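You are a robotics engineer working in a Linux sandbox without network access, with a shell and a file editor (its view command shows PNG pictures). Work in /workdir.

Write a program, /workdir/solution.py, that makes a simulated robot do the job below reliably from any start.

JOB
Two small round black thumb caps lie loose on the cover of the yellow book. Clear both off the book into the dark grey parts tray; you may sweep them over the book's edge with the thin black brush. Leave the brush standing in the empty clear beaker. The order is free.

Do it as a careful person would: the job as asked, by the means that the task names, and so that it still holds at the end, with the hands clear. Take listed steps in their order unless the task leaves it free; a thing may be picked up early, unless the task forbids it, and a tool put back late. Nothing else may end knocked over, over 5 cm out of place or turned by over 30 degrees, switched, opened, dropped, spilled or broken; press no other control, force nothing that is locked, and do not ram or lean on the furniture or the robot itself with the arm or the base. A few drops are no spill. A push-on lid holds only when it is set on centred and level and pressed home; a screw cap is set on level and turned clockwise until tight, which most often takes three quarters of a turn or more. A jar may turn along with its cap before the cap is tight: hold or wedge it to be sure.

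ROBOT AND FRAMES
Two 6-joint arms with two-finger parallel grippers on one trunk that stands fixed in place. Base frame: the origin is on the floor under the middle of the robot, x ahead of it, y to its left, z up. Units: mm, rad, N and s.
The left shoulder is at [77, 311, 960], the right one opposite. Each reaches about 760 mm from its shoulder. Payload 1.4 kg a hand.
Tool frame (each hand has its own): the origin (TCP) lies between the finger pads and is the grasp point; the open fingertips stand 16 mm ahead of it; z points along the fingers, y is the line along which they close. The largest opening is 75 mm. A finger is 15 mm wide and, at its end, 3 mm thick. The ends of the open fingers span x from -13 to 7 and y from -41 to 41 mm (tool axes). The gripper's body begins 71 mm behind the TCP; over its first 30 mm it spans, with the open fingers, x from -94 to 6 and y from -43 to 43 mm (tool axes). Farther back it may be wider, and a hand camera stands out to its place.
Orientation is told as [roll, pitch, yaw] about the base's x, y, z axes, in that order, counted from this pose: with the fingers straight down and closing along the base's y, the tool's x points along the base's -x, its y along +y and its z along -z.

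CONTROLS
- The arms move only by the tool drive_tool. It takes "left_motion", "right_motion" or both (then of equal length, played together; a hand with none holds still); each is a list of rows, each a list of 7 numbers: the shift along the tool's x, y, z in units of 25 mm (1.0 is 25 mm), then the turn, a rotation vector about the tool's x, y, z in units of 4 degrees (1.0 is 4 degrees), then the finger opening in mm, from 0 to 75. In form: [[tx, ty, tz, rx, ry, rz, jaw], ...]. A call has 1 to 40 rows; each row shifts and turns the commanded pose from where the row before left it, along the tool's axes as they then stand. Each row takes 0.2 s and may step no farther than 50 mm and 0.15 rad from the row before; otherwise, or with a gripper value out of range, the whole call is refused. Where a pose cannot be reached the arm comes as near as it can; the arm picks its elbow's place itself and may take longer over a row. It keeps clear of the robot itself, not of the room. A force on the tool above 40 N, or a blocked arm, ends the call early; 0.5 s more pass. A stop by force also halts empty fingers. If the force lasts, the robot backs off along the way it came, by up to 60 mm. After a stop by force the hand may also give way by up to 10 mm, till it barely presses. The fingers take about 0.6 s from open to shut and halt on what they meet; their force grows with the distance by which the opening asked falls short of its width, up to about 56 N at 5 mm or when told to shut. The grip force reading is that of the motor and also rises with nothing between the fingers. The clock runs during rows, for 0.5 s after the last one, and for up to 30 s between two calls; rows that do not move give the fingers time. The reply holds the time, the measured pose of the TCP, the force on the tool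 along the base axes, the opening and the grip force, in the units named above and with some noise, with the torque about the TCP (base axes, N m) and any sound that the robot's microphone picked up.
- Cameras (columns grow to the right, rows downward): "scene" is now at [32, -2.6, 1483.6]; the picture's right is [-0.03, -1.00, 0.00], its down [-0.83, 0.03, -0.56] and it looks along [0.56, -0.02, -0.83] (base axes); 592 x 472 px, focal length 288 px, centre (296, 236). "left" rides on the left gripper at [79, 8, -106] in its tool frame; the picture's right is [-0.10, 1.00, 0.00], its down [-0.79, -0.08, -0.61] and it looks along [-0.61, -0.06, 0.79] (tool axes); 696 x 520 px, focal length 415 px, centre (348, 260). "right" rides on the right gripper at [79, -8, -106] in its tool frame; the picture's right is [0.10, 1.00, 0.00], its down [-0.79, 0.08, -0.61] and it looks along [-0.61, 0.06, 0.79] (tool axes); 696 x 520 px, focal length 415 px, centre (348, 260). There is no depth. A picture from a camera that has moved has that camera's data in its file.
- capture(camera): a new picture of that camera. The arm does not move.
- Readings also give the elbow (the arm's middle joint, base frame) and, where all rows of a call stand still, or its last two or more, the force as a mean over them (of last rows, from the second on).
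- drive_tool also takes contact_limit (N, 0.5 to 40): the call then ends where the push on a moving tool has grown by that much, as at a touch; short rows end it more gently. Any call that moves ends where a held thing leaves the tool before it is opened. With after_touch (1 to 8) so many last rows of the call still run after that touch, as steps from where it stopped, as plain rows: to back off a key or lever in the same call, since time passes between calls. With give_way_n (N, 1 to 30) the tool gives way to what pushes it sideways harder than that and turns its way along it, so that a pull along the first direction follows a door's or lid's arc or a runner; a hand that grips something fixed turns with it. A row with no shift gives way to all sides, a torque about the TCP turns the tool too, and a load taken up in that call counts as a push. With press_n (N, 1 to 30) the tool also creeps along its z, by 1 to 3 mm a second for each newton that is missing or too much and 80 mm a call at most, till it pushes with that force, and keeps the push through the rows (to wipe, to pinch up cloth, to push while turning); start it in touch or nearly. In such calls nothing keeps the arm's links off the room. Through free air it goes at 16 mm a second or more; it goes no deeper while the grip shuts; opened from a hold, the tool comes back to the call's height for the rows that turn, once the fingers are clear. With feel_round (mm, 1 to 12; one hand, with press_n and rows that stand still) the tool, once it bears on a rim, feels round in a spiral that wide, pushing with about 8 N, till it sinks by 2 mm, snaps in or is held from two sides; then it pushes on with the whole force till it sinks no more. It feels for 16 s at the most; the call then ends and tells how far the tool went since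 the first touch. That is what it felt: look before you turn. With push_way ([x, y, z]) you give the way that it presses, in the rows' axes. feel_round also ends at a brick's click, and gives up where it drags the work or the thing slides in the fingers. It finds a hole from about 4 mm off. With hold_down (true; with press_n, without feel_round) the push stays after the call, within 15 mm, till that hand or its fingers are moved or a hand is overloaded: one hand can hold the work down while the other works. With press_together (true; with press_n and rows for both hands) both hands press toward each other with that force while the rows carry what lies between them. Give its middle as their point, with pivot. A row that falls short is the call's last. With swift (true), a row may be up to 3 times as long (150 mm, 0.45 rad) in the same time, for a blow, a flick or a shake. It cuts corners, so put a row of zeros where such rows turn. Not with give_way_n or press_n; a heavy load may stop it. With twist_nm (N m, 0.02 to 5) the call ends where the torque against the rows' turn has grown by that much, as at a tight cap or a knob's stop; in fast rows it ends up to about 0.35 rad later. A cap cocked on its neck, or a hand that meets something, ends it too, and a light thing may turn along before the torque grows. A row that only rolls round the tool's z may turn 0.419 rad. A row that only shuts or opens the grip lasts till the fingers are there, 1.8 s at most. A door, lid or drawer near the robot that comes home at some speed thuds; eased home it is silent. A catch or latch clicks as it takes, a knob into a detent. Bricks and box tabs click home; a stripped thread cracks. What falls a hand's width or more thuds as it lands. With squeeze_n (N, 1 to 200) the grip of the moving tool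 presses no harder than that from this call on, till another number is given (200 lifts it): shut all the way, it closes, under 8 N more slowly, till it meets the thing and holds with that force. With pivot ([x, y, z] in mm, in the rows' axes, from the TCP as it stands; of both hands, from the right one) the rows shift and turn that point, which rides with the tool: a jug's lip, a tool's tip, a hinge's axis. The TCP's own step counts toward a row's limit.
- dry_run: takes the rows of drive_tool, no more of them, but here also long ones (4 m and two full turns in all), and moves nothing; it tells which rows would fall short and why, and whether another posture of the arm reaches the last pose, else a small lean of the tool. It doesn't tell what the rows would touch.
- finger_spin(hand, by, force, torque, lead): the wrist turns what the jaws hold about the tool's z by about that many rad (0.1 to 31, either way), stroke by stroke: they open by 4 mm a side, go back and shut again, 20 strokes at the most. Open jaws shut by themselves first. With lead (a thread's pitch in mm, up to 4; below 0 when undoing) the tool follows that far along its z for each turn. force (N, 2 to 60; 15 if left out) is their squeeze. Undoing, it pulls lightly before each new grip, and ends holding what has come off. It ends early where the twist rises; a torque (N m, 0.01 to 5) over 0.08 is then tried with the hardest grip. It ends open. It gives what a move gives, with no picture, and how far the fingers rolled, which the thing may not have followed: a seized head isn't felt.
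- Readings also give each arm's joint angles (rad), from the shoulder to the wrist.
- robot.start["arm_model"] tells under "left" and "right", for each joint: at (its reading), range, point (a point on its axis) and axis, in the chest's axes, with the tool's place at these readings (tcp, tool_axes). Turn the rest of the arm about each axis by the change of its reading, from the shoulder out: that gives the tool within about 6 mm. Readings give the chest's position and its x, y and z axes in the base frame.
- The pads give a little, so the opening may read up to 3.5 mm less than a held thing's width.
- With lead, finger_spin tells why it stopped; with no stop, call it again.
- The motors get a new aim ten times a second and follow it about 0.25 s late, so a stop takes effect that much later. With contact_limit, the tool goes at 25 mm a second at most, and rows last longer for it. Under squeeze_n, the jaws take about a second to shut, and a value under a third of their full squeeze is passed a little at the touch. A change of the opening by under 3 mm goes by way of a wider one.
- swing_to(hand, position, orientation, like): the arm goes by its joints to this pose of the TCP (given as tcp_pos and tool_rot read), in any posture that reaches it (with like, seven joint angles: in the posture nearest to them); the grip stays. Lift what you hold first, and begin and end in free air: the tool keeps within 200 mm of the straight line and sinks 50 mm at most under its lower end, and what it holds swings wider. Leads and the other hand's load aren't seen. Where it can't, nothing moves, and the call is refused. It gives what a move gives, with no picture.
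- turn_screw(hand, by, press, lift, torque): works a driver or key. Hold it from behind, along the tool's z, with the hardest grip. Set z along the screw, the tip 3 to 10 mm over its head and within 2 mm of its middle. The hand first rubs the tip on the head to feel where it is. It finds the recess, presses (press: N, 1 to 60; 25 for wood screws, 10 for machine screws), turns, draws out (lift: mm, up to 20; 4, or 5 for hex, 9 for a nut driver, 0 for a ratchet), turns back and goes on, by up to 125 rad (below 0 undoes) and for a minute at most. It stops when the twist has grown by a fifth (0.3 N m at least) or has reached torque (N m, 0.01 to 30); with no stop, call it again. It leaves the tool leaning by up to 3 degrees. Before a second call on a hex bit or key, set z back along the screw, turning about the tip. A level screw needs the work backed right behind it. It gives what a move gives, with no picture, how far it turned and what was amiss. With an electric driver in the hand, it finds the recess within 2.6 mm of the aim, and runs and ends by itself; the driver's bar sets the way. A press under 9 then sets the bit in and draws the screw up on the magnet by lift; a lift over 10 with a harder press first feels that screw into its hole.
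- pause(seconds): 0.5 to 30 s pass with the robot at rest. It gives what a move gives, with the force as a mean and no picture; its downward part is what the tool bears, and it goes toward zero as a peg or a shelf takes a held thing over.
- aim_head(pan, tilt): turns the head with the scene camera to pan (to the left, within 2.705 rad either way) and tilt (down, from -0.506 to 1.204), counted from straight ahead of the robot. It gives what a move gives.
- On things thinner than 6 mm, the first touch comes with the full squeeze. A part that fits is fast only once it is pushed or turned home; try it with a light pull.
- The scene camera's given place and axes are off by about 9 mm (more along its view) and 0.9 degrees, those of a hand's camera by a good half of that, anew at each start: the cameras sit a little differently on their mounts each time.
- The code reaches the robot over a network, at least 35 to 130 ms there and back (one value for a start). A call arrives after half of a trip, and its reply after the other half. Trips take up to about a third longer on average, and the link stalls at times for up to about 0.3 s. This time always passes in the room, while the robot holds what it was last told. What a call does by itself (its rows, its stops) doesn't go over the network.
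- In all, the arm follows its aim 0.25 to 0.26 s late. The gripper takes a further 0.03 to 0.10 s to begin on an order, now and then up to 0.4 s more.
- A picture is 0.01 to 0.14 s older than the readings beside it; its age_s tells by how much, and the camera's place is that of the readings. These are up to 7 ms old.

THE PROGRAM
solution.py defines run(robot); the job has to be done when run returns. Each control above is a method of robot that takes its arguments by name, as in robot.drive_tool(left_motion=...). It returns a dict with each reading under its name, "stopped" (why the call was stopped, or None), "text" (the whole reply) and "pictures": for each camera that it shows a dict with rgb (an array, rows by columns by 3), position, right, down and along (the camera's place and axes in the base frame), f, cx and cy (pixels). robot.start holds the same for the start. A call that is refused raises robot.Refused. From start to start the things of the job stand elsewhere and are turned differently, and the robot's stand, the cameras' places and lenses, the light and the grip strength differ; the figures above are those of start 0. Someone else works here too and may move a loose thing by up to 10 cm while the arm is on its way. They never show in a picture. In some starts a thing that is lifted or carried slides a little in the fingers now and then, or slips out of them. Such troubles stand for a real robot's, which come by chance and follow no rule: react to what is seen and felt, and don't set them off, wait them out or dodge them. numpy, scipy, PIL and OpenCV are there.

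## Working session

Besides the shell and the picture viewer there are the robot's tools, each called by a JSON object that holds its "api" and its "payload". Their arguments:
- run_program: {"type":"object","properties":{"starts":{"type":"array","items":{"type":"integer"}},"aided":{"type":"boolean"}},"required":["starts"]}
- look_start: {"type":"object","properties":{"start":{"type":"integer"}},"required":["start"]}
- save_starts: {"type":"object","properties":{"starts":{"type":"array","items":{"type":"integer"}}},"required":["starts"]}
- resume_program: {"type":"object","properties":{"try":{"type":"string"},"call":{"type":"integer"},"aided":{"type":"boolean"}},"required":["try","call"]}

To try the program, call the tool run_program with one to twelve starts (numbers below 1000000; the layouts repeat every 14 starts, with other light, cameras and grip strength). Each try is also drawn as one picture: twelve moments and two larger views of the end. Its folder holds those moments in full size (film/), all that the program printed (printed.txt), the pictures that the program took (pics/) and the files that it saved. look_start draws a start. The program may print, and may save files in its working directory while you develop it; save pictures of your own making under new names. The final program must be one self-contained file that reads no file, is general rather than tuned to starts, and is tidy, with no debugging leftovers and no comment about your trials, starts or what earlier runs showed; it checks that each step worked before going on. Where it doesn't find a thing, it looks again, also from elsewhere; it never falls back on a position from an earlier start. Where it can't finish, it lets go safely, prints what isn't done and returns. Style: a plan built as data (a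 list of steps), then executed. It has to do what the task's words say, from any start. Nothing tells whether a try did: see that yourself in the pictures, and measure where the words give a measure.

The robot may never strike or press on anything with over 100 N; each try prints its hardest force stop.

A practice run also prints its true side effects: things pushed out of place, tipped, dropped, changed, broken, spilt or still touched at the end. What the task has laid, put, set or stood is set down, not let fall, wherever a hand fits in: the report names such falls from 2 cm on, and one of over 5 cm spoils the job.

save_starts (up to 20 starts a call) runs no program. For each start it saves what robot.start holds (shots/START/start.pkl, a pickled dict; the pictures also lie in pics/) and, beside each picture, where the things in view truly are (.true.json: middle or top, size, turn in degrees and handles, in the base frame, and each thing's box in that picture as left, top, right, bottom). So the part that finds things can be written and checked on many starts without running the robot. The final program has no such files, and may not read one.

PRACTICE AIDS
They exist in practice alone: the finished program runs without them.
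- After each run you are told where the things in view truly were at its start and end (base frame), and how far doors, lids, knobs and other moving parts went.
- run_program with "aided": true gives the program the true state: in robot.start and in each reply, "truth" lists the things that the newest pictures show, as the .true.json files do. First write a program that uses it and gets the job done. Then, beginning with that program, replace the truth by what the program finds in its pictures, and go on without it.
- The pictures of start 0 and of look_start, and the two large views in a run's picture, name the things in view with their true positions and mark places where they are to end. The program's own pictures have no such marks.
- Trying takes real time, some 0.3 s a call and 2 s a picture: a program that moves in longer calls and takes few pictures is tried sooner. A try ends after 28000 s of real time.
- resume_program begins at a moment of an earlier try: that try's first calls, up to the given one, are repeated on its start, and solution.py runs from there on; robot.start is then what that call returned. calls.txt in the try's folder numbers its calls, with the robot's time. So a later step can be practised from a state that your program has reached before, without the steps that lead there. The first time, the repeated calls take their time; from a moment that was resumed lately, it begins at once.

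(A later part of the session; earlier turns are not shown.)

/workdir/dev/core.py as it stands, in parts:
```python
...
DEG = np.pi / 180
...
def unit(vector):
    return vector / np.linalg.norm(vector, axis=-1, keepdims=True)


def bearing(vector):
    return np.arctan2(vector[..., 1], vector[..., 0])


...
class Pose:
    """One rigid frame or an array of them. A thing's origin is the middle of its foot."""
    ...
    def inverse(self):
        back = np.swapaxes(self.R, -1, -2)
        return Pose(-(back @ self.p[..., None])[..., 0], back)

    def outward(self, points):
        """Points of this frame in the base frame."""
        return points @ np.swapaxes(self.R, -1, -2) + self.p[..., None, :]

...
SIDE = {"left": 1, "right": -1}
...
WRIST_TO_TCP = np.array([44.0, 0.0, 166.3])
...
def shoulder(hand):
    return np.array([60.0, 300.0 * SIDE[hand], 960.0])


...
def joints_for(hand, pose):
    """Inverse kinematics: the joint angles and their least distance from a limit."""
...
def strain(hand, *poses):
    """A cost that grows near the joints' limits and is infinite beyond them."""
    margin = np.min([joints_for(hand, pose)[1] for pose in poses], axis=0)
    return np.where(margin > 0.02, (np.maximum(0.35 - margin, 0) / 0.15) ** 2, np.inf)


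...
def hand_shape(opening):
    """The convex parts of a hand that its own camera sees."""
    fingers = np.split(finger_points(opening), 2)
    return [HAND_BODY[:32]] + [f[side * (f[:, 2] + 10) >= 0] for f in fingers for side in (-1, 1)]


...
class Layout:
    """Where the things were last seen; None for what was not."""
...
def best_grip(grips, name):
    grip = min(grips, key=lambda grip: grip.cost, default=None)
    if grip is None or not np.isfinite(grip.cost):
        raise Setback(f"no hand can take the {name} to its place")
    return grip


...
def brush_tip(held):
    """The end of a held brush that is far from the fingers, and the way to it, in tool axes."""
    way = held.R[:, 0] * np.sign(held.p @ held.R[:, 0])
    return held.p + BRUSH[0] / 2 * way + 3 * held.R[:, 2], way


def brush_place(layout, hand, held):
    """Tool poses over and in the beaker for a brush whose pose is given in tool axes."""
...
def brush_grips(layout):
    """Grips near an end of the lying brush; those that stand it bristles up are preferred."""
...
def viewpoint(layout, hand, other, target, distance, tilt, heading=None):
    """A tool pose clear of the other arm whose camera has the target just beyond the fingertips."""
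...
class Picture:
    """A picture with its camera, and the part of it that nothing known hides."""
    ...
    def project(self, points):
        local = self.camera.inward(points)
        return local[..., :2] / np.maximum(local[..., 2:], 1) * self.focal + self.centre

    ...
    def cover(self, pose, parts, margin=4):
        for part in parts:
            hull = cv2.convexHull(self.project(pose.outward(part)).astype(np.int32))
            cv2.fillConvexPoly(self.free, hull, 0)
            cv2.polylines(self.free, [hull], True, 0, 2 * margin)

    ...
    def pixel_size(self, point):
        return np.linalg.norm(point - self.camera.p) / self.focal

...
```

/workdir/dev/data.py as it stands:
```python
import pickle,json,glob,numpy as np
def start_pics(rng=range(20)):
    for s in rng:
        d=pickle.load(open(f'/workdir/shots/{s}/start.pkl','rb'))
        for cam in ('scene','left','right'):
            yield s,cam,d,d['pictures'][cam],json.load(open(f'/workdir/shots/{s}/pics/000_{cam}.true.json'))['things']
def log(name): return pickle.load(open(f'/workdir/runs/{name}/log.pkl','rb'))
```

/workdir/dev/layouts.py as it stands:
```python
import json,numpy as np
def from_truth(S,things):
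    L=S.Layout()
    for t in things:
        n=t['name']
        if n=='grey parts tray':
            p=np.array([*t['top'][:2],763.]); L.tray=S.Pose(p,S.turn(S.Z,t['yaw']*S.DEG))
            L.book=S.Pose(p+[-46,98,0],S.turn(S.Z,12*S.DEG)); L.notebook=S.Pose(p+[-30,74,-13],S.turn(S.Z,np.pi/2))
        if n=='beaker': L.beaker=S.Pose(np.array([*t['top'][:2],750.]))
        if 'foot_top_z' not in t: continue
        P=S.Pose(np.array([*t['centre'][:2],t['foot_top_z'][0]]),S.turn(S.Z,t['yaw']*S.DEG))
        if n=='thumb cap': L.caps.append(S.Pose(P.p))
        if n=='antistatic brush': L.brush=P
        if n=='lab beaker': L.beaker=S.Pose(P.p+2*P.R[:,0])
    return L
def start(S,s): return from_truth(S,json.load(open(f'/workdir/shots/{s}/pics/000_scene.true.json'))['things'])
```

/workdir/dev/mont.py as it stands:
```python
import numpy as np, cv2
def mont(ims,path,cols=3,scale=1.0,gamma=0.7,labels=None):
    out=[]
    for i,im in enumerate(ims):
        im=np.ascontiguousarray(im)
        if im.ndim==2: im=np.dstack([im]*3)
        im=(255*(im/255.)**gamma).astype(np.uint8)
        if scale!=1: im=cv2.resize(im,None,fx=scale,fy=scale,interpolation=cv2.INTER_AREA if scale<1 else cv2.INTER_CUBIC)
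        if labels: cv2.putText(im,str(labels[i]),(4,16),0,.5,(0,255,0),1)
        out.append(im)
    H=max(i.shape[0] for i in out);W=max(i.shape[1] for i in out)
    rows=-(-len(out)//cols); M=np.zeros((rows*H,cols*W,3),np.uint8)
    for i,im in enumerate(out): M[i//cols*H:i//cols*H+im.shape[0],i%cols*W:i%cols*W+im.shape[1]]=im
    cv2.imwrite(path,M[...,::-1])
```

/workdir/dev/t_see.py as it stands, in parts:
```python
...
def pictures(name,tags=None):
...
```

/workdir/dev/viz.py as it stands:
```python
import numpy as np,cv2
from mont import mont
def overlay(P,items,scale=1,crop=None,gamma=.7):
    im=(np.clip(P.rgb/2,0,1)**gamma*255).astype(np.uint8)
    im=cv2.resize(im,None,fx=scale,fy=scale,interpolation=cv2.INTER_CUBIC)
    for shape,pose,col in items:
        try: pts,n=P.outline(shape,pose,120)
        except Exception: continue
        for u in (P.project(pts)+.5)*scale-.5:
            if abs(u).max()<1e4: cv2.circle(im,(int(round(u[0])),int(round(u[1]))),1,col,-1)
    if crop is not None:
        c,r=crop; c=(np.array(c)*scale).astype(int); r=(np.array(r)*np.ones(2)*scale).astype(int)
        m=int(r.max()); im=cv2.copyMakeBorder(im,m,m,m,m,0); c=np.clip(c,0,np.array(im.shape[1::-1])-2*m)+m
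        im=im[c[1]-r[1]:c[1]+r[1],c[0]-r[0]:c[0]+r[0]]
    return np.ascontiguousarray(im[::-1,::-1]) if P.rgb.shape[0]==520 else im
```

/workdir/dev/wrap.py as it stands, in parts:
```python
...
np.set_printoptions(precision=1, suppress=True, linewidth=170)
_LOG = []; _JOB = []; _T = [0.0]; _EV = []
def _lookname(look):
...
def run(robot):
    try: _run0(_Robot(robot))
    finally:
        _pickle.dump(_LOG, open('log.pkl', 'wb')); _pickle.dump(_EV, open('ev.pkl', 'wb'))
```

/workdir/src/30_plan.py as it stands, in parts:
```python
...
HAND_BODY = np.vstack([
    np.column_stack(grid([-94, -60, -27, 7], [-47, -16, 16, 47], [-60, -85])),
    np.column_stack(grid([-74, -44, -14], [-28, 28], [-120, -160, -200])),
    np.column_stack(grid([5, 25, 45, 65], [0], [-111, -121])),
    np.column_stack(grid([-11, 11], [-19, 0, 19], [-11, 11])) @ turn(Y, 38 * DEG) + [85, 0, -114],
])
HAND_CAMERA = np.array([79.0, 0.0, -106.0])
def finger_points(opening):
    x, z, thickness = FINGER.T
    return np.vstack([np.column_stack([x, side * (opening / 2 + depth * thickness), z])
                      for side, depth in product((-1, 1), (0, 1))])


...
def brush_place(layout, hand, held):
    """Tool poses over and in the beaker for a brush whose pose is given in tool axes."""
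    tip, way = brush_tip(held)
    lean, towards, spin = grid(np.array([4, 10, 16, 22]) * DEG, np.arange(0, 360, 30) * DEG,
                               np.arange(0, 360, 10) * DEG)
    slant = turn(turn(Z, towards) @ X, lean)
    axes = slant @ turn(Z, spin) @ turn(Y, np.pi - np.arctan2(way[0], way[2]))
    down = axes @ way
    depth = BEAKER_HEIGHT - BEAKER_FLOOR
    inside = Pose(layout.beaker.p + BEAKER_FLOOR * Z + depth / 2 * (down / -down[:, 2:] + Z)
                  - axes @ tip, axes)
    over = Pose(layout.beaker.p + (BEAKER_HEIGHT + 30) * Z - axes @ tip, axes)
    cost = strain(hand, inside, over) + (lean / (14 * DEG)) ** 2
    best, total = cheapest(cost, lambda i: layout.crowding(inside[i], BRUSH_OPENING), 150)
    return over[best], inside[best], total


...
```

View /workdir/runs/011_start0/film.png

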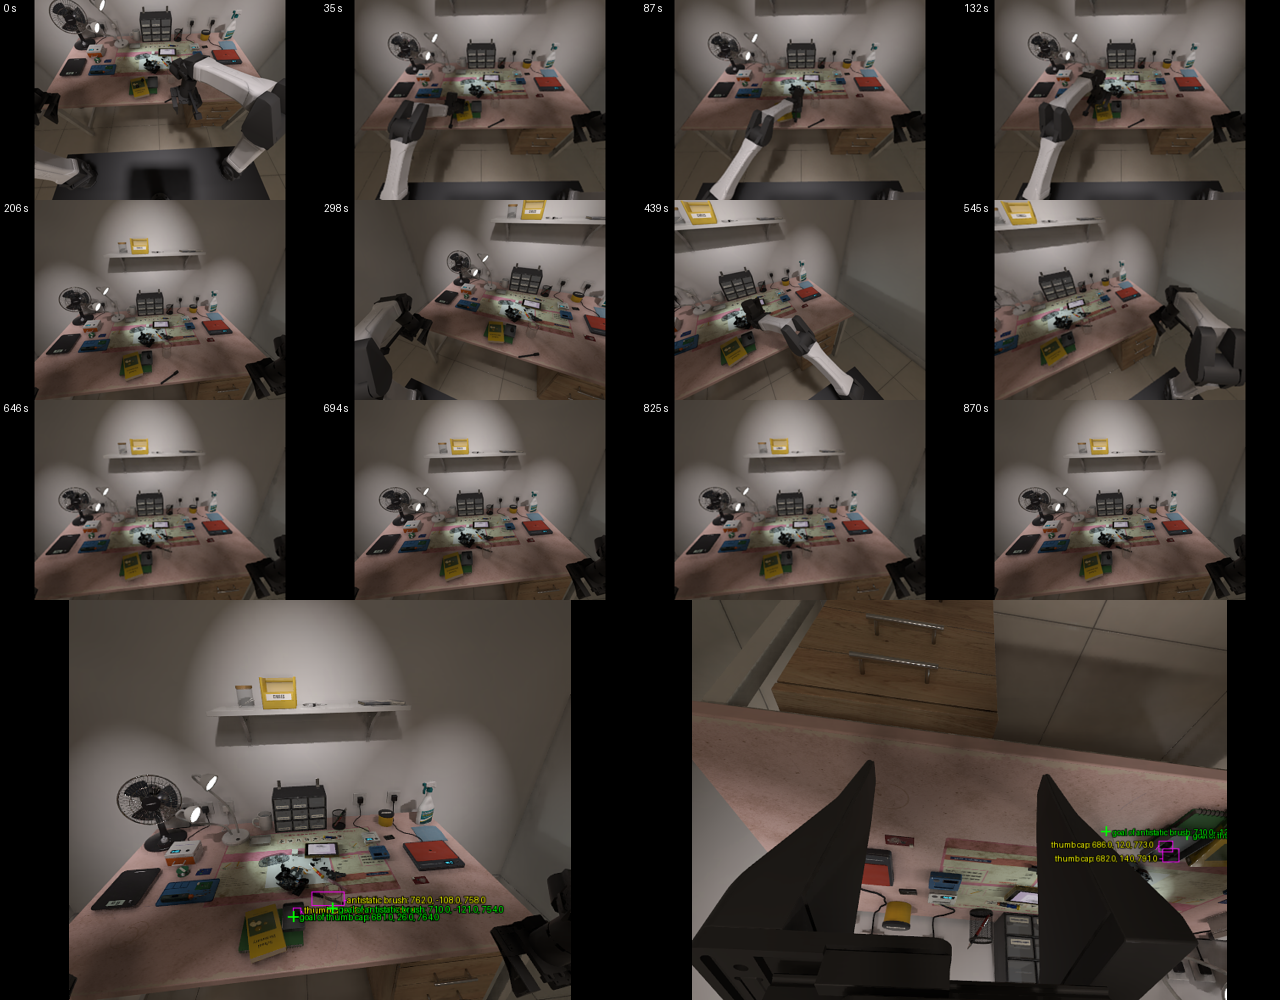

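```bash
cd /workdir && python3 - <<'E'
s=open('dev/wrap.py').read()
s=s.replace("_LOG = [];","_OUT = []\ndef _p(*a): _OUT.append(' '.join(map(str, a)))\n_print0 = print\ndef print(*a): _print0(*a); _p(*a)\n_LOG = [];")
head,tail=s.split("_LOG = [];")
tail=tail.replace("print(","_p(").replace("    finally:\n","    finally:\n        open('trace.txt', 'w').write('\\n'.join(_OUT) + '\\n')\n")
open('dev/wrap.py','w').write(head+"_LOG = [];"+tail)
E
head -150 runs/011_start0/printed.txt | cut -c1-110
```

```text
[5s #2] calibrate_cameras
   pic 0 calibrate_cameras left call 4
      None 0.70 [ 276.6  450.  1011.7] 180 (0.1s)
   pic 1 calibrate_cameras right call 5
      None 0.72 [ 280.1 -448.7 1004.4] -180 (0.1s)
   pic 2 calibrate_cameras scene call 6
[6s #6] caps_in_tray
[6s #6] survey
   pic 3 survey scene call 8
      BEAKER_LOOK 0.58 [ 708.7 -116.1  749.6] -0 (0.7s)
      BRUSH_LOOK 0.86 [ 546.3 -120.3  731.5] -62 (4.5s)
      BOOK_LOOK 0.79 [627.6 127.1 761.7] 16 (2.2s)
      TRAY_LOOK 0.84 [692.9  28.6 746.1] -0 (0.9s)
      NOTEBOOK_LOOK 0.28 [669.3 104.3 727.4] 91 (0.2s)
   pic 4 caps_in_tray left call 10
      TRAY_LOOK 0.74 [683.4  14.2 768.6] -1 (0.3s)
      CAP_LOOK 0.88 [683.2 108.1 788.6] -1 (0.3s)
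      CAP_LOOK 0.38 [628.6   5.  768.2] -0 (0.2s)
      CAP_LOOK 0.88 [625.4 144.7 787.3] 3 (0.3s)
      CAP_LOOK 0.38 [628.6   5.  768.2] -0 (0.2s)
   -> False
[18s #10] take_cap
   pic 5 take_cap left call 12
      CAP_LOOK 0.77 [629.7 139.7 792.7] -4 (0.5s)
      CAP_LOOK 0.46 [619.6 108.6 815.2] 13 (0.5s)
      CAP_LOOKS[1] 0.55 [649.3 102.7 815.8] 7 (0.5s)
      CAP_LOOKS[2] 0.40 [625.7 109.3 814.2] -30 (3.5s)
   pic 6 take_cap left call 15
      CAP_LOOK 0.71 [625.  138.2 791.9] -3 (0.1s)
[36s #19] grasp
   width 16.6 left tool [616.1 139.1 814.7] tilt 52 cost 2.6
[40s #21] set_cap_in_tray
   pic 7 set_cap_in_tray left call 23
      TRAY_LOOK 0.63 [682.5  19.6 771.3] -2 (0.3s)
[51s #27] release
[54s #29] caps_in_tray
   pic 8 caps_in_tray left call 32
      TRAY_LOOK 0.72 [685.5  16.6 769.9] -1 (0.4s)
      CAP_LOOK 0.91 [686.6  99.7 796.8] 7 (0.2s)
      CAP_LOOK 0.85 [674.5  11.3 777.4] -3 (0.2s)
      CAP_LOOK 0.84 [671.9  12.8 779.5] -1 (0.2s)
      CAP_LOOK 0.85 [674.5  11.3 777.4] -3 (0.2s)
   -> False
[58s #32] take_cap
   pic 9 take_cap left call 34
      CAP_LOOK 0.91 [691.1 103.5 792.7] 8 (0.5s)
      CAP_LOOK 0.58 [684.5 106.1 797.4] 7 (0.5s)
   pic 10 take_cap left call 36
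      CAP_LOOK 0.57 [689.5 104.1 791.7] 12 (0.2s)
[68s #38] grasp
   width 16.6 left tool [682.8 105.4 815. ] tilt 48 cost 2.6
[73s #40] set_cap_in_tray
   pic 11 set_cap_in_tray left call 42
      TRAY_LOOK 0.65 [682.1  20.1 771.3] -2 (0.3s)
[87s #49] release
[90s #51] caps_in_tray
   pic 12 caps_in_tray left call 54
      TRAY_LOOK 0.72 [683.9  17.1 770.9] -1 (0.3s)
      CAP_LOOK 0.56 [658.5  23.8 795.2] -2 (0.3s)
      CAP_LOOK 0.47 [690.8   3.3 784.1] -1 (0.2s)
      CAP_LOOK 0.36 [665.6  73.2 808.3] -2 (0.3s)
      CAP_LOOK 0.34 [626.2   3.1 782.2] 1 (0.2s)
      CAP_LOOKS[1] 0.43 [740.9  27.1 795.6] -5 (0.3s)
      CAP_LOOKS[1] 0.34 [733.6  43.  764.8] 0 (0.2s)
      CAP_LOOKS[2] 0.47 [672.2  21.6 804.4] -32 (1.0s)
      CAP_LOOKS[2] 0.43 [704.8   1.8 784.4] -31 (0.4s)
   pic 13 caps_in_tray right call 57
      TRAY_LOOK 0.71 [694.   41.7 756.9] -4 (0.3s)
      CAP_LOOK 0.36 [622.   39.7 786.1] -1 (0.2s)
      CAP_LOOK 0.60 [672.7  -4.  783.3] 0 (0.2s)
      CAP_LOOK 0.36 [622.   39.7 786.1] -1 (0.3s)
      CAP_LOOK 0.38 [658.6  57.9 770.3] -2 (0.2s)
      CAP_LOOKS[1] 0.35 [668.6  94.9 793. ] -1 (0.3s)
      CAP_LOOKS[1] 0.42 [731.2 -10.4 765.2] -2 (0.2s)
      CAP_LOOKS[2] 0.46 [700.4  32.9 789.5] 30 (0.7s)
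      CAP_LOOKS[2] 0.47 [738.9  52.2 766.4] 28 (0.3s)
   pic 14 caps_in_tray right call 59
      TRAY_LOOK 0.69 [699.   42.4 753.3] -4 (0.3s)
      CAP_LOOK 0.36 [624.6  42.9 784.9] -3 (0.2s)
      CAP_LOOK 0.66 [667.2  -6.1 789.8] -2 (0.1s)
      CAP_LOOK 0.65 [670.7  -4.8 786.5] -2 (0.3s)
      CAP_LOOK 0.36 [624.6  42.9 784.9] -3 (0.2s)
      CAP_LOOK 0.32 [742.2  53.6 762.3] -2 (0.1s)
      CAP_LOOK 0.45 [935.6  92.6 753.1] -1 (0.3s)
      CAP_LOOKS[1] 0.33 [636.8  87.6 793.4] -3 (0.2s)
      CAP_LOOKS[1] 0.47 [734.2  -8.7 762.1] -1 (0.1s)
      CAP_LOOKS[1] 0.58 [927.9  85.5 755.2] 1 (0.4s)
      CAP_LOOKS[2] 0.51 [709.8  36.7 787.2] 29 (0.6s)
      CAP_LOOKS[2] 0.49 [738.6 -11.  763.8] -24 (0.2s)
      CAP_LOOKS[2] 0.66 [882.9  71.9 780.1] 34 (2.4s)
   -> False
[111s #59] take_cap
Setback on the way to 'both thumb caps in the tray': no hand can take the cap to its place
[111s #59] recover
[120s #60] caps_in_tray
[120s #60] survey
   pic 15 survey scene call 62
      BEAKER_LOOK 0.57 [ 708.9 -116.1  749.2] 1 (0.7s)
      BRUSH_LOOK 0.86 [ 533.7 -116.8  750.1] -62 (5.0s)
      BOOK_LOOK 0.83 [627.7 127.4 761.2] 16 (2.2s)
      TRAY_LOOK 0.85 [693.2  28.5 746.1] -1 (0.9s)
      NOTEBOOK_LOOK 0.27 [668.9 104.5 727.6] 91 (0.2s)
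   pic 16 caps_in_tray left call 64
      TRAY_LOOK 0.74 [683.1  14.1 768.4] -2 (0.3s)
      CAP_LOOK 0.59 [662.6  28.2 783.9] -2 (0.2s)
      CAP_LOOK 0.52 [673.7  20.3 773.2] -3 (0.1s)
      CAP_LOOK 0.37 [616.1  17.5 782.8] -1 (0.2s)
      CAP_LOOK 0.35 [627.3   5.4 770.1] 0 (0.2s)
      CAP_LOOKS[1] 0.43 [622.5 168.6 774.9] 3 (0.2s)
      CAP_LOOKS[1] 0.32 [719.3  56.9 763.3] -3 (0.1s)
      CAP_LOOKS[2] 0.42 [671.9  29.1 798.3] -33 (0.6s)
      CAP_LOOKS[2] 0.43 [730.6  -9.9 757.7] -30 (0.2s)
   pic 17 caps_in_tray right call 67
      TRAY_LOOK 0.68 [692.3  40.7 758.5] -3 (0.3s)
      CAP_LOOK 0.32 [695.1  38.2 791.8] 0 (0.2s)
      CAP_LOOK 0.63 [667.3   3.4 775.2] 1 (0.1s)
      CAP_LOOK 0.32 [695.1  38.2 791.8] 0 (0.2s)
      CAP_LOOK 0.38 [640.6  63.  757.7] -1 (0.1s)
      CAP_LOOKS[1] 0.33 [669.9 107.5 780.6] -0 (0.2s)
      CAP_LOOKS[1] 0.45 [727.   -2.8 756.9] -2 (0.1s)
      CAP_LOOKS[2] 0.46 [691.1  39.3 782.7] 31 (0.5s)
      CAP_LOOKS[2] 0.48 [733.3  58.9 758.9] 30 (0.3s)
   pic 18 caps_in_tray right call 69
      TRAY_LOOK 0.70 [701.   42.6 750.9] -4 (0.2s)
      CAP_LOOK 0.35 [613.   46.  784.6] -2 (0.2s)
      CAP_LOOK 0.61 [662.    1.3 782.1] 0 (0.1s)
      CAP_LOOK 0.58 [666.6   3.3 777.7] -2 (0.3s)
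      CAP_LOOK 0.35 [613.   46.  784.6] -2 (0.2s)
      CAP_LOOK 0.32 [738.7  61.8 754.3] -1 (0.1s)
      CAP_LOOK 0.36 [822.9 -28.9 757.7] -3 (0.3s)
      CAP_LOOKS[1] 0.35 [634.5 145.5 803.6] 1 (0.2s)
      CAP_LOOKS[1] 0.48 [730.3  -1.2 754.2] -1 (0.1s)
      CAP_LOOKS[1] 0.50 [739.7   1.4 747.2] -2 (0.3s)
      CAP_LOOKS[2] 0.49 [705.4  45.1 779. ] 29 (0.5s)
      CAP_LOOKS[2] 0.51 [725.3  -1.1 762.7] 51 (0.3s)
      CAP_LOOKS[2] 0.56 [854.5 -38.4 758.4] -10 (2.0s)
   pic 19 caps_in_tray left call 72
      TRAY_LOOK 0.73 [684.6  10.3 768.9] -2 (0.2s)
      CAP_LOOK 0.61 [670.4  21.7 776.3] -2 (0.2s)
      CAP_LOOK 0.62 [668.1  23.1 778.5] -3 (0.1s)
      CAP_LOOK 0.60 [672.2  20.6 774.5] -3 (0.3s)
      CAP_LOOK 0.38 [607.2  22.4 792.1] -1 (0.3s)
      CAP_LOOK 0.36 [641.5  -2.2 770.6] -1 (0.1s)
      CAP_LOOK 0.53 [ 849.2 -144.7  769.7] -3 (0.4s)
      CAP_LOOKS[1] 0.44 [622.2 168.1 775. ] 4 (0.3s)
      CAP_LOOKS[1] 0.36 [628.3   2.4 780.5] 1 (0.1s)
      CAP_LOOKS[1] 0.48 [ 879.3 -173.2  749.6] 1 (0.3s)
      CAP_LOOKS[2] 0.47 [681.5  20.7 794.7] -30 (0.6s)
      CAP_LOOKS[2] 0.45 [733.2  -9.1 755.3] -31 (0.3s)
      CAP_LOOKS[2] 0.60 [909.5  73.3 749.7] 178 (2.4s)
```

```bash
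cd /workdir && awk '/brush_in_beaker/{f=1} f' runs/011_start0/printed.txt | head -90 | cut -c1-130; grep -c . runs/011_start0/calls.txt; grep SOUND runs/011_start0/printed.txt
```

```text
[388s #131] brush_in_beaker
[388s #131] survey
   pic 43 survey scene call 134
      BEAKER_LOOK 0.85 [ 700.9 -118.6  753.5] -1 (0.7s)
      BRUSH_LOOK 0.84 [ 528.1 -115.6  749.9] -62 (4.9s)
      BOOK_LOOK 0.84 [636.2 129.4 743.2] 15 (2.5s)
      TRAY_LOOK 0.85 [687.5  29.6 744.2] -1 (1.1s)
      NOTEBOOK_LOOK 0.28 [665.9 104.7 724.1] 91 (0.2s)
   -> False
[398s #134] take_brush
   pic 44 take_brush right call 136
      BRUSH_LOOKS[0] 0.93 [ 535.  -113.3  752.2] -65 (1.4s)
   pic 45 take_brush right call 138
      BRUSH_LOOKS[0] 0.51 [ 538.5 -115.4  753.9] -65 (0.6s)
[422s #141] grasp
   width 13.0 right tool [ 559.3 -157.   767.4] tilt 5 cost 0.9
[426s #143] stand_brush_in_beaker
   pic 46 stand_brush_in_beaker scene call 148
[438s #148] sight_beaker
      BRUSH_LOOKS[0] 0.43 [ 767.4 -155.8  944.5] 151 (0.1s)
      BEAKER_LOOK 0.09 [ 688.7 -131.3  808.7] 0 (0.1s)
   pic 47 stand_brush_in_beaker left call 150
[443s #150] sight_beaker
      BRUSH_LOOKS[0] 0.77 [ 717.9 -126.7  950.3] -1 (0.3s)
      BEAKER_LOOK 0.40 [ 707.2 -132.1  761.7] 4 (0.5s)
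   -> [8.1 1.9 3.5]
   pic 48 stand_brush_in_beaker left call 152
[445s #152] sight_beaker
      BRUSH_LOOKS[0] 0.76 [ 718.8 -126.7  951. ] 12 (0.3s)
      BEAKER_LOOK 0.38 [ 708.5 -129.1  762.7] 3 (0.6s)
   -> [9.1 2.1 3.4]
   pic 49 stand_brush_in_beaker left call 154
[447s #154] sight_beaker
      BRUSH_LOOKS[0] 0.79 [ 719.2 -126.8  952.2] 26 (0.3s)
      BEAKER_LOOK 0.46 [ 706.8 -119.5  764.5] 0 (0.5s)
   -> [5.9 1.7 2.1]
[459s #158] release
[462s #160] brush_in_beaker
[462s #160] survey
   pic 50 survey scene call 165
      BEAKER_LOOK 0.39 [ 720.4 -119.7  734.2] 1 (0.7s)
      BRUSH_LOOK 0.68 [ 755.1 -105.6  748.1] 62 (4.9s)
      BOOK_LOOK 0.84 [636.4 129.3 743.2] 15 (2.2s)
      TRAY_LOOK 0.85 [687.3  29.6 744.2] -1 (1.0s)
      NOTEBOOK_LOOK 0.28 [664.8 104.5 725.5] 91 (0.2s)
   pic 51 survey right call 167
      BEAKER_LOOK 0.38 [ 693.7 -124.3  765.6] -1 (1.8s)
   pic 52 survey left call 170
      BEAKER_LOOK 0.38 [784.5  17.2 740.4] 2 (2.4s)
   pic 53 survey scene call 173
      BEAKER_LOOK 0.22 [ 789.3 -322.3  770. ] -0 (0.7s)
   pic 54 survey scene call 175
      BEAKER_LOOK 0.46 [ 686.4 -119.7  771.8] 1 (0.8s)
   -> False
[499s #175] take_brush
   pic 55 take_brush right call 177
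      BRUSH_LOOKS[0] 0.79 [ 767.2 -101.2  753.4] 55 (1.2s)
      BRUSH_LOOKS[1] 0.62 [ 770.8 -103.3  750.7] 56 (0.9s)
      BRUSH_LOOKS[2] 0.60 [764.8 -98.9 750.5] 54 (0.8s)
      BRUSH_LOOKS[3] 0.53 [ 783.8 -110.2  734.2] -126 (1.1s)
Setback on the way to 'brush standing in the beaker': no hand can take the brush to its place
[505s #177] recover
[514s #178] brush_in_beaker
[514s #178] survey
   pic 56 survey scene call 180
      BEAKER_LOOK 0.47 [ 701.9 -119.   751.6] 3 (0.6s)
      BRUSH_LOOK 0.68 [ 754.5 -105.3  749. ] 63 (4.1s)
      BOOK_LOOK 0.85 [636.2 129.  743.4] 15 (2.0s)
      TRAY_LOOK 0.84 [688.   29.6 743.5] -1 (0.8s)
      NOTEBOOK_LOOK 0.28 [665.9 104.5 724.2] 91 (0.1s)
   -> False
[515s #180] take_brush
Setback on the way to 'brush standing in the beaker': the right arm finds no free way
[515s #180] recover
[515s #180] brush_in_beaker
[515s #180] survey
   pic 57 survey right call 182
      BEAKER_LOOK 0.37 [ 695.6 -124.   764.8] -3 (2.2s)
      BRUSH_LOOK 0.49 [ 789.3 -109.2  738.5] 57 (12.6s)
      BOOK_LOOK 0.55 [654.  134.7 764.6] 14 (7.4s)
      TRAY_LOOK 0.41 [687.3  22.9 774.6] -0 (3.1s)
      NOTEBOOK_LOOK 0.16 [716.5  93.7 742.3] 1 (0.5s)
   pic 58 survey left call 185
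      BEAKER_LOOK 0.32 [765.2  25.6 750.3] 2 (2.2s)
      BRUSH_LOOK 0.60 [ 790.6 -145.1  742.3] 65 (16.0s)
      TRAY_LOOK 0.80 [683.8   8.8 770.4] -2 (3.3s)
   pic 59 survey scene call 188
      BEAKER_LOOK 0.20 [ 707.5 -116.4  751.4] 1 (0.7s)
      BRUSH_LOOK 0.65 [ 762.5 -105.1  750. ] 63 (5.0s)
   pic 60 survey scene call 190
257
```

```bash
cd /workdir && cat > dev/lg.py <<'E'
import pickle,numpy as np,cv2,sys,glob,os
import core as S
from core import *
from viz import overlay
from mont import mont
np.set_printoptions(precision=1,suppress=True,linewidth=200)
def path(name):
    if name.isdigit(): return sorted(glob.glob(f'/workdir/runs/*_start{name}'))[-1]
    return '/workdir/runs/'+name
def log(name): return pickle.load(open(path(name)+'/log.pkl','rb'))
def ev(name): return pickle.load(open(path(name)+'/ev.pkl','rb'))
def picture(l):
    P=Picture(l['pic'],l['gain'],l['mount']); c=l['cam']
    if c!='scene' and l['calibrated']:
        p,R,w=l['arms'][c]; P.tool=Pose(p,R); P.wobble=3.5*DEG; P.cover(P.tool,hand_shape(w))
    return P
def layout(l):
    d=l['layout']; f=Layout.__dataclass_fields__
    return Layout(**{k:(Pose(*v) if isinstance(v,tuple) else [Pose(*c) for c in v] if isinstance(v,list) else v) for k,v in d.items() if k in f})
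def truth(l,name): return [t for t in (l['truth'] or []) if t['name']==name]
def show(name,idx,out='/workdir/v.png',cols=3,scale=.6,least=.3,crop=None,zoom=1):
    L=log(name); ims=[]
    for i in idx:
        l=L[i]; P=picture(l); items=[]
        for n,p,R,s,cp in l['finds']:
            if n and s>least: items.append((eval(n),Pose(p-cp+P.camera.p,R),(0,255,0) if s>.5 else (255,0,0)))
        cr=None
        if crop:
            cs=[P.project((it[1].p+it[0].height*it[1].R[:,2])[None])[0] for it in items] or [P.centre]
            cr=(np.mean(cs,axis=0),crop)
        ims.append(overlay(P,items,zoom,cr))
    mont(ims,out,cols,scale,1,[f"{i} {L[i]['tag']} {L[i]['cam']}" for i in idx])
if __name__=='__main__':
    kw=dict(a.split('=') for a in sys.argv[2:] if '=' in a); kw={k:eval(v) for k,v in kw.items()}
    show(sys.argv[1],[int(a) for a in sys.argv[2:] if '=' not in a],**kw)
E
./mk; ./py dev/lg.py 0 45 46 47 48 49 51 least=0.05; ./py - <<'E'
from lg import *
L=log('0')
for i in (45,46,47,48,49,50):
    print(i,truth(L[i],'antistatic brush'),L[i]['arms']['right'][0],L[i]['arms']['right'][1][:,2]*100)
for e in ev('0'):
    if 138<e['n']<163: print(e['n'],e['hand'],e['rows'],e['pos'],e['force'],e['width'],e['where'][-4:-1])
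E
```

```text
45 [{'name': 'antistatic brush', 'centre': [534.0, -116.0, 758.0], 'size': [138.0, 14.0, 17.0], 'yaw': -63.0, 'tilt': 0, 'foot_top_z': [750.0, 767.0]}] [ 546.3 -158.1  828.4] [  2.9  -8.2 -99.6]
46 [{'name': 'antistatic brush', 'centre': [720.0, -121.0, 942.0], 'size': [138.0, 14.0, 17.0], 'yaw': 15.0, 'tilt': 79, 'foot_top_z': [872.0, 1011.0]}] [ 721.4 -113.3  993.7] [ 93.8 -33.8  -8. ]
47 [{'name': 'antistatic brush', 'centre': [720.0, -120.0, 941.0], 'size': [138.0, 14.0, 17.0], 'yaw': 15.0, 'tilt': 79, 'foot_top_z': [872.0, 1011.0]}] [ 721.4 -113.3  993.7] [ 93.8 -33.8  -8. ]
48 [{'name': 'antistatic brush', 'centre': [720.0, -120.0, 941.0], 'size': [138.0, 14.0, 17.0], 'yaw': 15.0, 'tilt': 79, 'foot_top_z': [872.0, 1011.0]}] [ 721.4 -113.3  993.7] [ 93.8 -33.8  -8. ]
49 [{'name': 'antistatic brush', 'centre': [720.0, -120.0, 941.0], 'size': [138.0, 14.0, 17.0], 'yaw': 15.0, 'tilt': 80, 'foot_top_z': [872.0, 1011.0]}] [ 721.4 -113.3  993.7] [ 93.8 -33.8  -8. ]
50 [{'name': 'antistatic brush', 'centre': [762.0, -108.0, 758.0], 'size': [138.0, 14.0, 17.0], 'yaw': 62.0, 'tilt': 0, 'foot_top_z': [750.0, 767.0]}] [ 279.4 -449.6 1002.7] [ 30.4  -0.5 -95.3]
139 right 3 [552.2, -158.4, 807.9] [-7.5, -1.2, -1.4] 36.0 ['take_brush', 'slide', 'follow']
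140 right 10 [557.0, -158.3, 785.1] [2.3, 0.6, 0.1] 36.0 ['settle', 'slide', 'follow']
141 right 9 [555.1, -158.4, 767.8] [4.9, 0.9, 4.3] 36.0 ['take_brush', 'slide', 'follow']
142 right 2 [559.3, -157.0, 767.4] [-1.9, 0.4, 2.9] 13.0 ['take_brush', 'grasp', 'set_fingers']
143 right 12 [556.3, -158.4, 791.7] [-1.1, 0.1, -2.4] 13.0 ['grasp', 'slide', 'follow']
144 right 40 [721.3, -113.9, 992.9] [-1.2, -1.8, 1.5] 13.0 ['stand_brush_in_beaker', 'travel', 'follow']
145 right 1 [721.3, -113.9, 992.8] [-2.0, -1.1, 1.3] 13.0 ['stand_brush_in_beaker', 'travel', 'follow']
146 right 3 [720.9, -113.9, 991.2] [-2.4, -1.0, 1.0] 13.0 ['settle', 'slide', 'follow']
147 right 3 [721.4, -113.3, 993.7] [-2.8, -1.9, 0.4] 13.0 ['settle', 'slide', 'follow']
149 left 17 [601.9, 173.7, 930.7] [-6.2, 0.1, -1.8] 74.9 ['look', 'travel', 'follow']
151 left 2 [603.0, 174.3, 931.6] [-1.1, 0.1, -1.0] 74.9 ['look', 'travel', 'follow']
153 left 3 [577.6, 162.7, 933.0] [12.6, 0.1, 1.2] 74.9 ['look', 'travel', 'follow']
155 right 12 [743.6, -147.5, 990.4] [-7.9, -2.5, 0.0] 13.0 ['settle', 'slide', 'follow']
156 right 26 [736.1, -147.1, 884.0] [0.9, -0.2, 2.0] 13.0 ['stand_brush_in_beaker', 'slide', 'follow']
157 right 3 [736.3, -149.6, 881.6] [0.7, 0.3, 0.8] 13.0 ['settle', 'slide', 'follow']
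158 right 4 [735.1, -149.5, 870.6] [-6.9, -1.9, 2.4] 13.0 ['stand_brush_in_beaker', 'slide', 'follow']
159 right 2 [735.5, -149.4, 868.1] [-5.8, -2.0, 2.5] 31.0 ['stand_brush_in_beaker', 'release', 'set_fingers']
160 right 7 [708.4, -139.9, 927.9] [-1.1, -2.3, -0.9] 31.0 ['release', 'slide', 'follow']
161 left 17 [275.3, 446.0, 999.7] [2.7, 0.3, 1.5] 74.9 ['park', 'travel', 'follow']
162 right 23 [280.8, -450.8, 1003.2] [3.1, -1.3, 1.3] 31.0 ['park', 'travel', 'follow']
```

View /workdir/v.png

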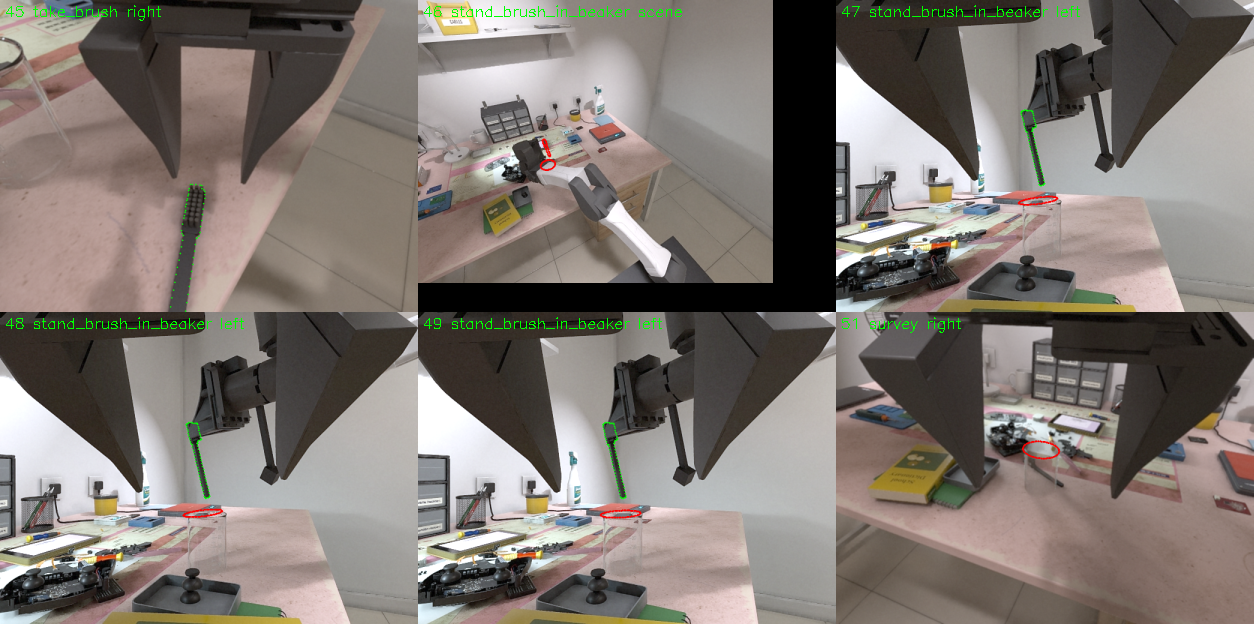

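```bash
cd /workdir && cat > dev/t_watch.py <<'E'
from lg import *
import layouts
HEAD=np.array([32,0,1484.])
for s in range(14):
    L=layouts.start(S,s)
    if not (L.brush and L.beaker and L.tray): print(s,'missing',L.brush is None,L.beaker is None); continue
    g=best_grip(brush_grips(L),'b'); held=g.tool.inverse()@g.thing
    L.brush=None
    over,inside,c=brush_place(L,g.hand,held)
    rad=bearing(L.beaker.p-shoulder(g.hand))
    tip,way=brush_tip(held)
    print(s,'beaker',L.beaker.p,'tray',L.tray.p[:2],'brush',g.thing.p[:2],'%.0f'%(bearing(g.thing.R[:,0])/DEG),g.hand,'cost %.1f'%g.cost,'way',way*100,'headgrip',held.p@held.R[:,0]<0,'| z',over.R[:,2]*100,'swing %.0f'%((bearing(over.R[:,2])-rad)/DEG),'lean %.0f'%(np.arccos(-(over.R@way)[2])/DEG))
E
./py dev/t_watch.py
```

```text
0 beaker [ 709.8 -121.6  750. ] tray [680.  26.] brush [ 534. -116.] -63 right cost 1.4 way [ 98.5   0.  -17.4] headgrip True | z [86.6 50.   0. ] swing 15 lean 10
1 beaker [ 637.7 -258.   750. ] tray [630.  77.] brush [532. -89.] -157 right cost 0.4 way [-86.6  -0.   50. ] headgrip True | z [ 33.   81.4 -47.8] swing 64 lean 4
2 beaker [ 618. -259.  750.] tray [680.  27.] brush [ 671. -112.] 174 right cost 0.2 way [-81.9   0.   57.4] headgrip True | z [ 31.3  78.9 -52.8] swing 64 lean 4
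3 beaker [ 667.1 -104.   750. ] tray [630.  26.] brush [ 517. -214.] 140 right cost 2.6 way [99.6  0.  -8.7] headgrip False | z [76.4 64.1 -7.7] swing 22 lean 10
4 beaker [ 665.  -174.4  750. ] tray [630. -24.] brush [ 479. -120.] 84 right cost 0.3 way [100.  -0.  -0.] headgrip True | z [93.7 34.2 -6.6] swing 8 lean 4
5 beaker [ 704. -253.  750.] tray [630.  76.] brush [598. -94.] -105 right cost 3.0 way [-81.9  -0.   57.4] headgrip True | z [ 54.6 -63.  -55.1] swing -53 lean 16
6 beaker [ 674.4 -256.   750. ] tray [630.  76.] brush [ 506. -134.] -105 right cost 1.6 way [-81.9  -0.   57.4] headgrip True | z [ 49.6 -66.  -56.5] swing -57 lean 10
7 beaker [633.6 -50.1 750. ] tray [580.  76.] brush [ 496. -135.] 40 right cost 3.8 way [-76.6  -0.   64.3] headgrip False | z [ 17.7  76.6 -61.8] swing 53 lean 16
8 beaker [ 576.4 -127.8  750. ] tray [580.  76.] brush [ 492. -197.] 83 right cost 2.1 way [96.6 -0.  25.9] headgrip False | z [ 90.8  34.8 -23.5] swing 3 lean 4
9 beaker [ 632.8 -249.   750. ] tray [630.  26.] brush [ 523. -100.] 167 right cost 0.4 way [-81.9  -0.   57.4] headgrip True | z [ 44.9 -70.9 -54.4] swing -63 lean 4
10 beaker [ 595.  -203.1  750. ] tray [580.  27.] brush [ 476. -147.] 163 right cost 0.4 way [-86.6  -0.   50. ] headgrip True | z [ 18.5  85.3 -48.8] swing 68 lean 4
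11 beaker [ 682. -248.  750.] tray [630. -24.] brush [ 530. -262.] -83 right cost 0.1 way [99.6 -0.   8.7] headgrip True | z [ 76.3 -63.3 -13.2] swing -44 lean 4
12 beaker [ 591.3 -158.1  750. ] tray [630. -24.] brush [ 549. -309.] -116 right cost 0.1 way [96.6  0.  25.9] headgrip True | z [ 83.7 -46.4 -29.2] swing -44 lean 4
13 beaker [ 612.7 -279.6  750. ] tray [630.  27.] brush [578. -74.] -167 right cost 0.1 way [-86.6   0.   50. ] headgrip True | z [ 32.7  79.6 -50.9] swing 66 lean 4
```

```bash
cd /workdir && python3 - <<'E'
p='src/30_plan.py'; s=open(p).read()
old='''    cost = strain(hand, inside, over) + (lean / (14 * DEG)) ** 2
'''
new='''    outward = np.cross(Z, unit(layout.beaker.p * [1, 1, 0])) * SIDE[hand]
    hiding = np.maximum(90 - (inside.p - axes @ WRIST_TO_TCP) @ outward, 0) / 70
    cost = strain(hand, inside, over) + (lean / (14 * DEG)) ** 2 + hiding ** 2
'''
assert old in s; s=s.replace(old,new)
s=s.replace('''    """Tool poses over and in the beaker for a brush whose pose is given in tool axes."""
''','''    """Tool poses over and in the beaker for a brush whose pose is given in tool axes.

    The wrist keeps to its own side, so that the head and the other hand see the beaker.
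    """
''')
open(p,'w').write(s)
E
./mk; cat >> dev/t_watch.py <<'E'
    class O: pass
    o=O(); j=joints_for(g.hand,over)[0]; hp=over.outward(np.vstack([-WRIST_TO_TCP, finger_points(13), HAND_BODY])); o.body=hp
    for dist,tilt,hd in ((450,20,75),(450,15,45),(400,20,60)):
        try: v=viewpoint(L,'left',o,L.beaker.p,dist,tilt*DEG,-hd*DEG)
        except Setback as e: print('     ',e); continue
        cam=v.outward(HAND_CAMERA[None])[0]; d=L.beaker.p+95*Z-cam
        print('      cam',cam,'elev %.0f head %.0f margin %.2f gap %.0f'%(np.arcsin(-unit(d)[2])/DEG,bearing(d)/DEG,joints_for('left',v)[1],KDTree(hp).query(v.outward(np.vstack([finger_points(75),HAND_BODY])))[0].min()),end='')
    print()
E
./py dev/t_watch.py | sed 's/tray.*right//'
```

```text
0 beaker [ 709.8 -121.6  750. ]  cost 1.4 way [ 98.5   0.  -17.4] headgrip True | z [86.6 50.   0. ] swing 15 lean 10
      cam [488.5 194.4 981.8] elev 20 head -55 margin 0.57 gap 159      cam [437.  151.2 981.8] elev 20 head -45 margin 0.82 gap 147      cam [530.  189.8 925.3] elev 13 head -60 margin 0.51 gap 144
1 beaker [ 637.7 -258.   750. ]  cost 0.4 way [-86.6  -0.   50. ] headgrip True | z [ 33.   81.4 -47.8] swing 64 lean 4
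      cam [416.5  58.  981.8] elev 20 head -55 margin 0.63 gap 203      cam [365.   14.8 981.8] elev 20 head -45 margin 0.73 gap 188      cam [417.3   4.7 956. ] elev 18 head -50 margin 0.37 gap 154
2 beaker [ 618. -259.  750.]  cost 0.2 way [-81.9   0.   57.4] headgrip True | z [ 31.3  78.9 -52.8] swing 64 lean 4
      cam [455.   90.6 981.8] elev 20 head -65 margin 0.50 gap 209      cam [ 360.6   -1.6 1014.5] elev 25 head -45 margin 0.32 gap 167      cam [446.6  37.9 956. ] elev 18 head -60 margin 0.35 gap 162
3 beaker [ 667.1 -104.   750. ]  cost 2.6 way [99.6  0.  -8.7] headgrip False | z [49.8 86.5 -6.4] swing 42 lean 10
      cam [504.1 245.6 981.8] elev 20 head -65 margin 0.53 gap 190      cam [ 458.3  194.2 1014.5] elev 25 head -55 margin 0.51 gap 152      cam [495.7 192.9 956. ] elev 18 head -60 margin 0.63 gap 145
4 beaker [ 665.  -174.4  750. ]  cost 0.3 way [100.  -0.  -0.] headgrip True | z [64.1 76.6 -4.5] swing 38 lean 4
      cam [501.9 175.2 981.8] elev 20 head -65 margin 0.40 gap 204      cam [ 407.5   83.  1014.5] elev 25 head -45 margin 0.53 gap 154      cam [493.5 122.5 956. ] elev 18 head -60 margin 0.38 gap 155
5 beaker [ 704. -253.  750.]  cost 3.9 way [-86.6   0.   50. ] headgrip True | z [ 42.3  81.4 -39.9] swing 58 lean 16
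      cam [472.   78.3 947.3] elev 14 head -55 margin 0.56 gap 209      cam [418.   33.  947.3] elev 14 head -45 margin 0.74 gap 194      cam [517.3  70.4 893.3] elev 7 head -60 margin 0.42 gap 186
6 beaker [ 674.4 -256.   750. ]  cost 1.8 way [-70.7   0.   70.7] headgrip True | z [ 42.7  66.4 -61.3] swing 53 lean 16
      cam [503.5 110.6 947.3] elev 14 head -65 margin 0.42 gap 215      cam [401.7  16.8 981.8] elev 20 head -45 margin 0.48 gap 161      cam [443.3  19.5 925.3] elev 13 head -50 margin 0.55 gap 153
7 beaker [633.6 -50.1 750. ]  cost 3.8 way [-76.6  -0.   64.3] headgrip False | z [ 17.7  76.6 -61.8] swing 53 lean 16
      cam [ 479.7  279.9 1014.5] elev 25 head -65 margin 0.39 gap 178      cam [ 438.8  228.1 1045.2] elev 31 head -55 margin 0.36 gap 145      cam [462.1 246.9 956. ] elev 18 head -60 margin 0.80 gap 147
8 beaker [ 576.4 -127.8  750. ]  cost 2.1 way [96.6 -0.  25.9] headgrip False | z [ 48.3  85.3 -20. ] swing 42 lean 4
      cam [ 432.9  180.  1045.2] elev 31 head -65 margin 0.33 gap 163      cam [ 381.6  150.4 1045.2] elev 31 head -55 margin 0.48 gap 151      cam [414.6 152.5 985.1] elev 23 head -60 margin 0.72 gap 148
9 beaker [ 632.8 -249.   750. ]  cost 0.5 way [-81.9  -0.   57.4] headgrip True | z [ 31.3  78.9 -52.8] swing 63 lean 4
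      cam [469.8 100.6 981.8] elev 20 head -65 margin 0.41 gap 209      cam [360.1  23.8 981.8] elev 20 head -45 margin 0.80 gap 191      cam [412.4  13.7 956. ] elev 18 head -50 margin 0.49 gap 158
10 beaker [ 595.  -203.1  750. ]  cost 0.4 way [-86.6  -0.   50. ] headgrip True | z [ 18.5  85.3 -48.8] swing 68 lean 4
      cam [ 441.1  126.8 1014.5] elev 25 head -65 margin 0.48 gap 185      cam [ 354.9   37.  1045.2] elev 31 head -45 margin 0.33 gap 154      cam [423.6  93.8 956. ] elev 18 head -60 margin 0.85 gap 159
11 beaker [ 682. -248.  750.]  cost 0.1 way [99.6 -0.   8.7] headgrip True | z [ 85.5  49.8 -14.7] swing 25 lean 4
      cam [511.1 118.5 947.3] elev 14 head -65 margin 0.37 gap 199      cam [409.3  24.7 981.8] elev 20 head -45 margin 0.47 gap 149      cam [495.3  75.4 893.3] elev 7 head -60 margin 0.66 gap 169
12 beaker [ 591.3 -158.1  750. ]  cost 0.1 way [96.6  0.  25.9] headgrip True | z [ 46.4  83.7 -29.2] swing 46 lean 4
      cam [ 437.5  171.8 1014.5] elev 25 head -65 margin 0.54 gap 185      cam [ 396.5  120.1 1045.2] elev 31 head -55 margin 0.40 gap 148      cam [429.5 122.1 985.1] elev 23 head -60 margin 0.66 gap 144
13 beaker [ 612.7 -279.6  750. ]  cost 0.1 way [-86.6   0.   50. ] headgrip True | z [ 32.7  79.6 -50.9] swing 66 lean 4
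      cam [449.7  70.  981.8] elev 20 head -65 margin 0.43 gap 202      cam [340.   -6.8 981.8] elev 20 head -45 margin 0.75 gap 185      cam [392.4 -16.9 956. ] elev 18 head -50 margin 0.42 gap 151
```

```bash
cd /workdir && ./py - <<'E'
from lg import *
import t_see, layouts
ims=[]
def crop(P,b):
    c=P.project((b+48*Z)[None])[0]; r=int(75/P.pixel_size(b))
    im=cv2.getRectSubPix(P.rgb,(2*r,2*r),tuple(c))[::-1,::-1]
    im=cv2.resize(im,(320,320),interpolation=cv2.INTER_CUBIC)
    lo,hi=np.percentile(im,[8,98]); return (np.clip((im-lo)/(hi-lo),0,1)*255).astype(np.uint8)
L=log('0'); ims.append(crop(picture(L[47]),np.array([711,-120,750.])))
for n in t_see.R10:
    try:
        for i,l,P in t_see.pictures(n,['watch']):
            b=layouts.from_truth(S,l['truth']).beaker
            if b: ims.append(crop(P,b.p))
    except Exception as e: print(n,e)
mont(ims[:8],'/workdir/v.png',4,1,1)
E
```

```text
(no output)
```

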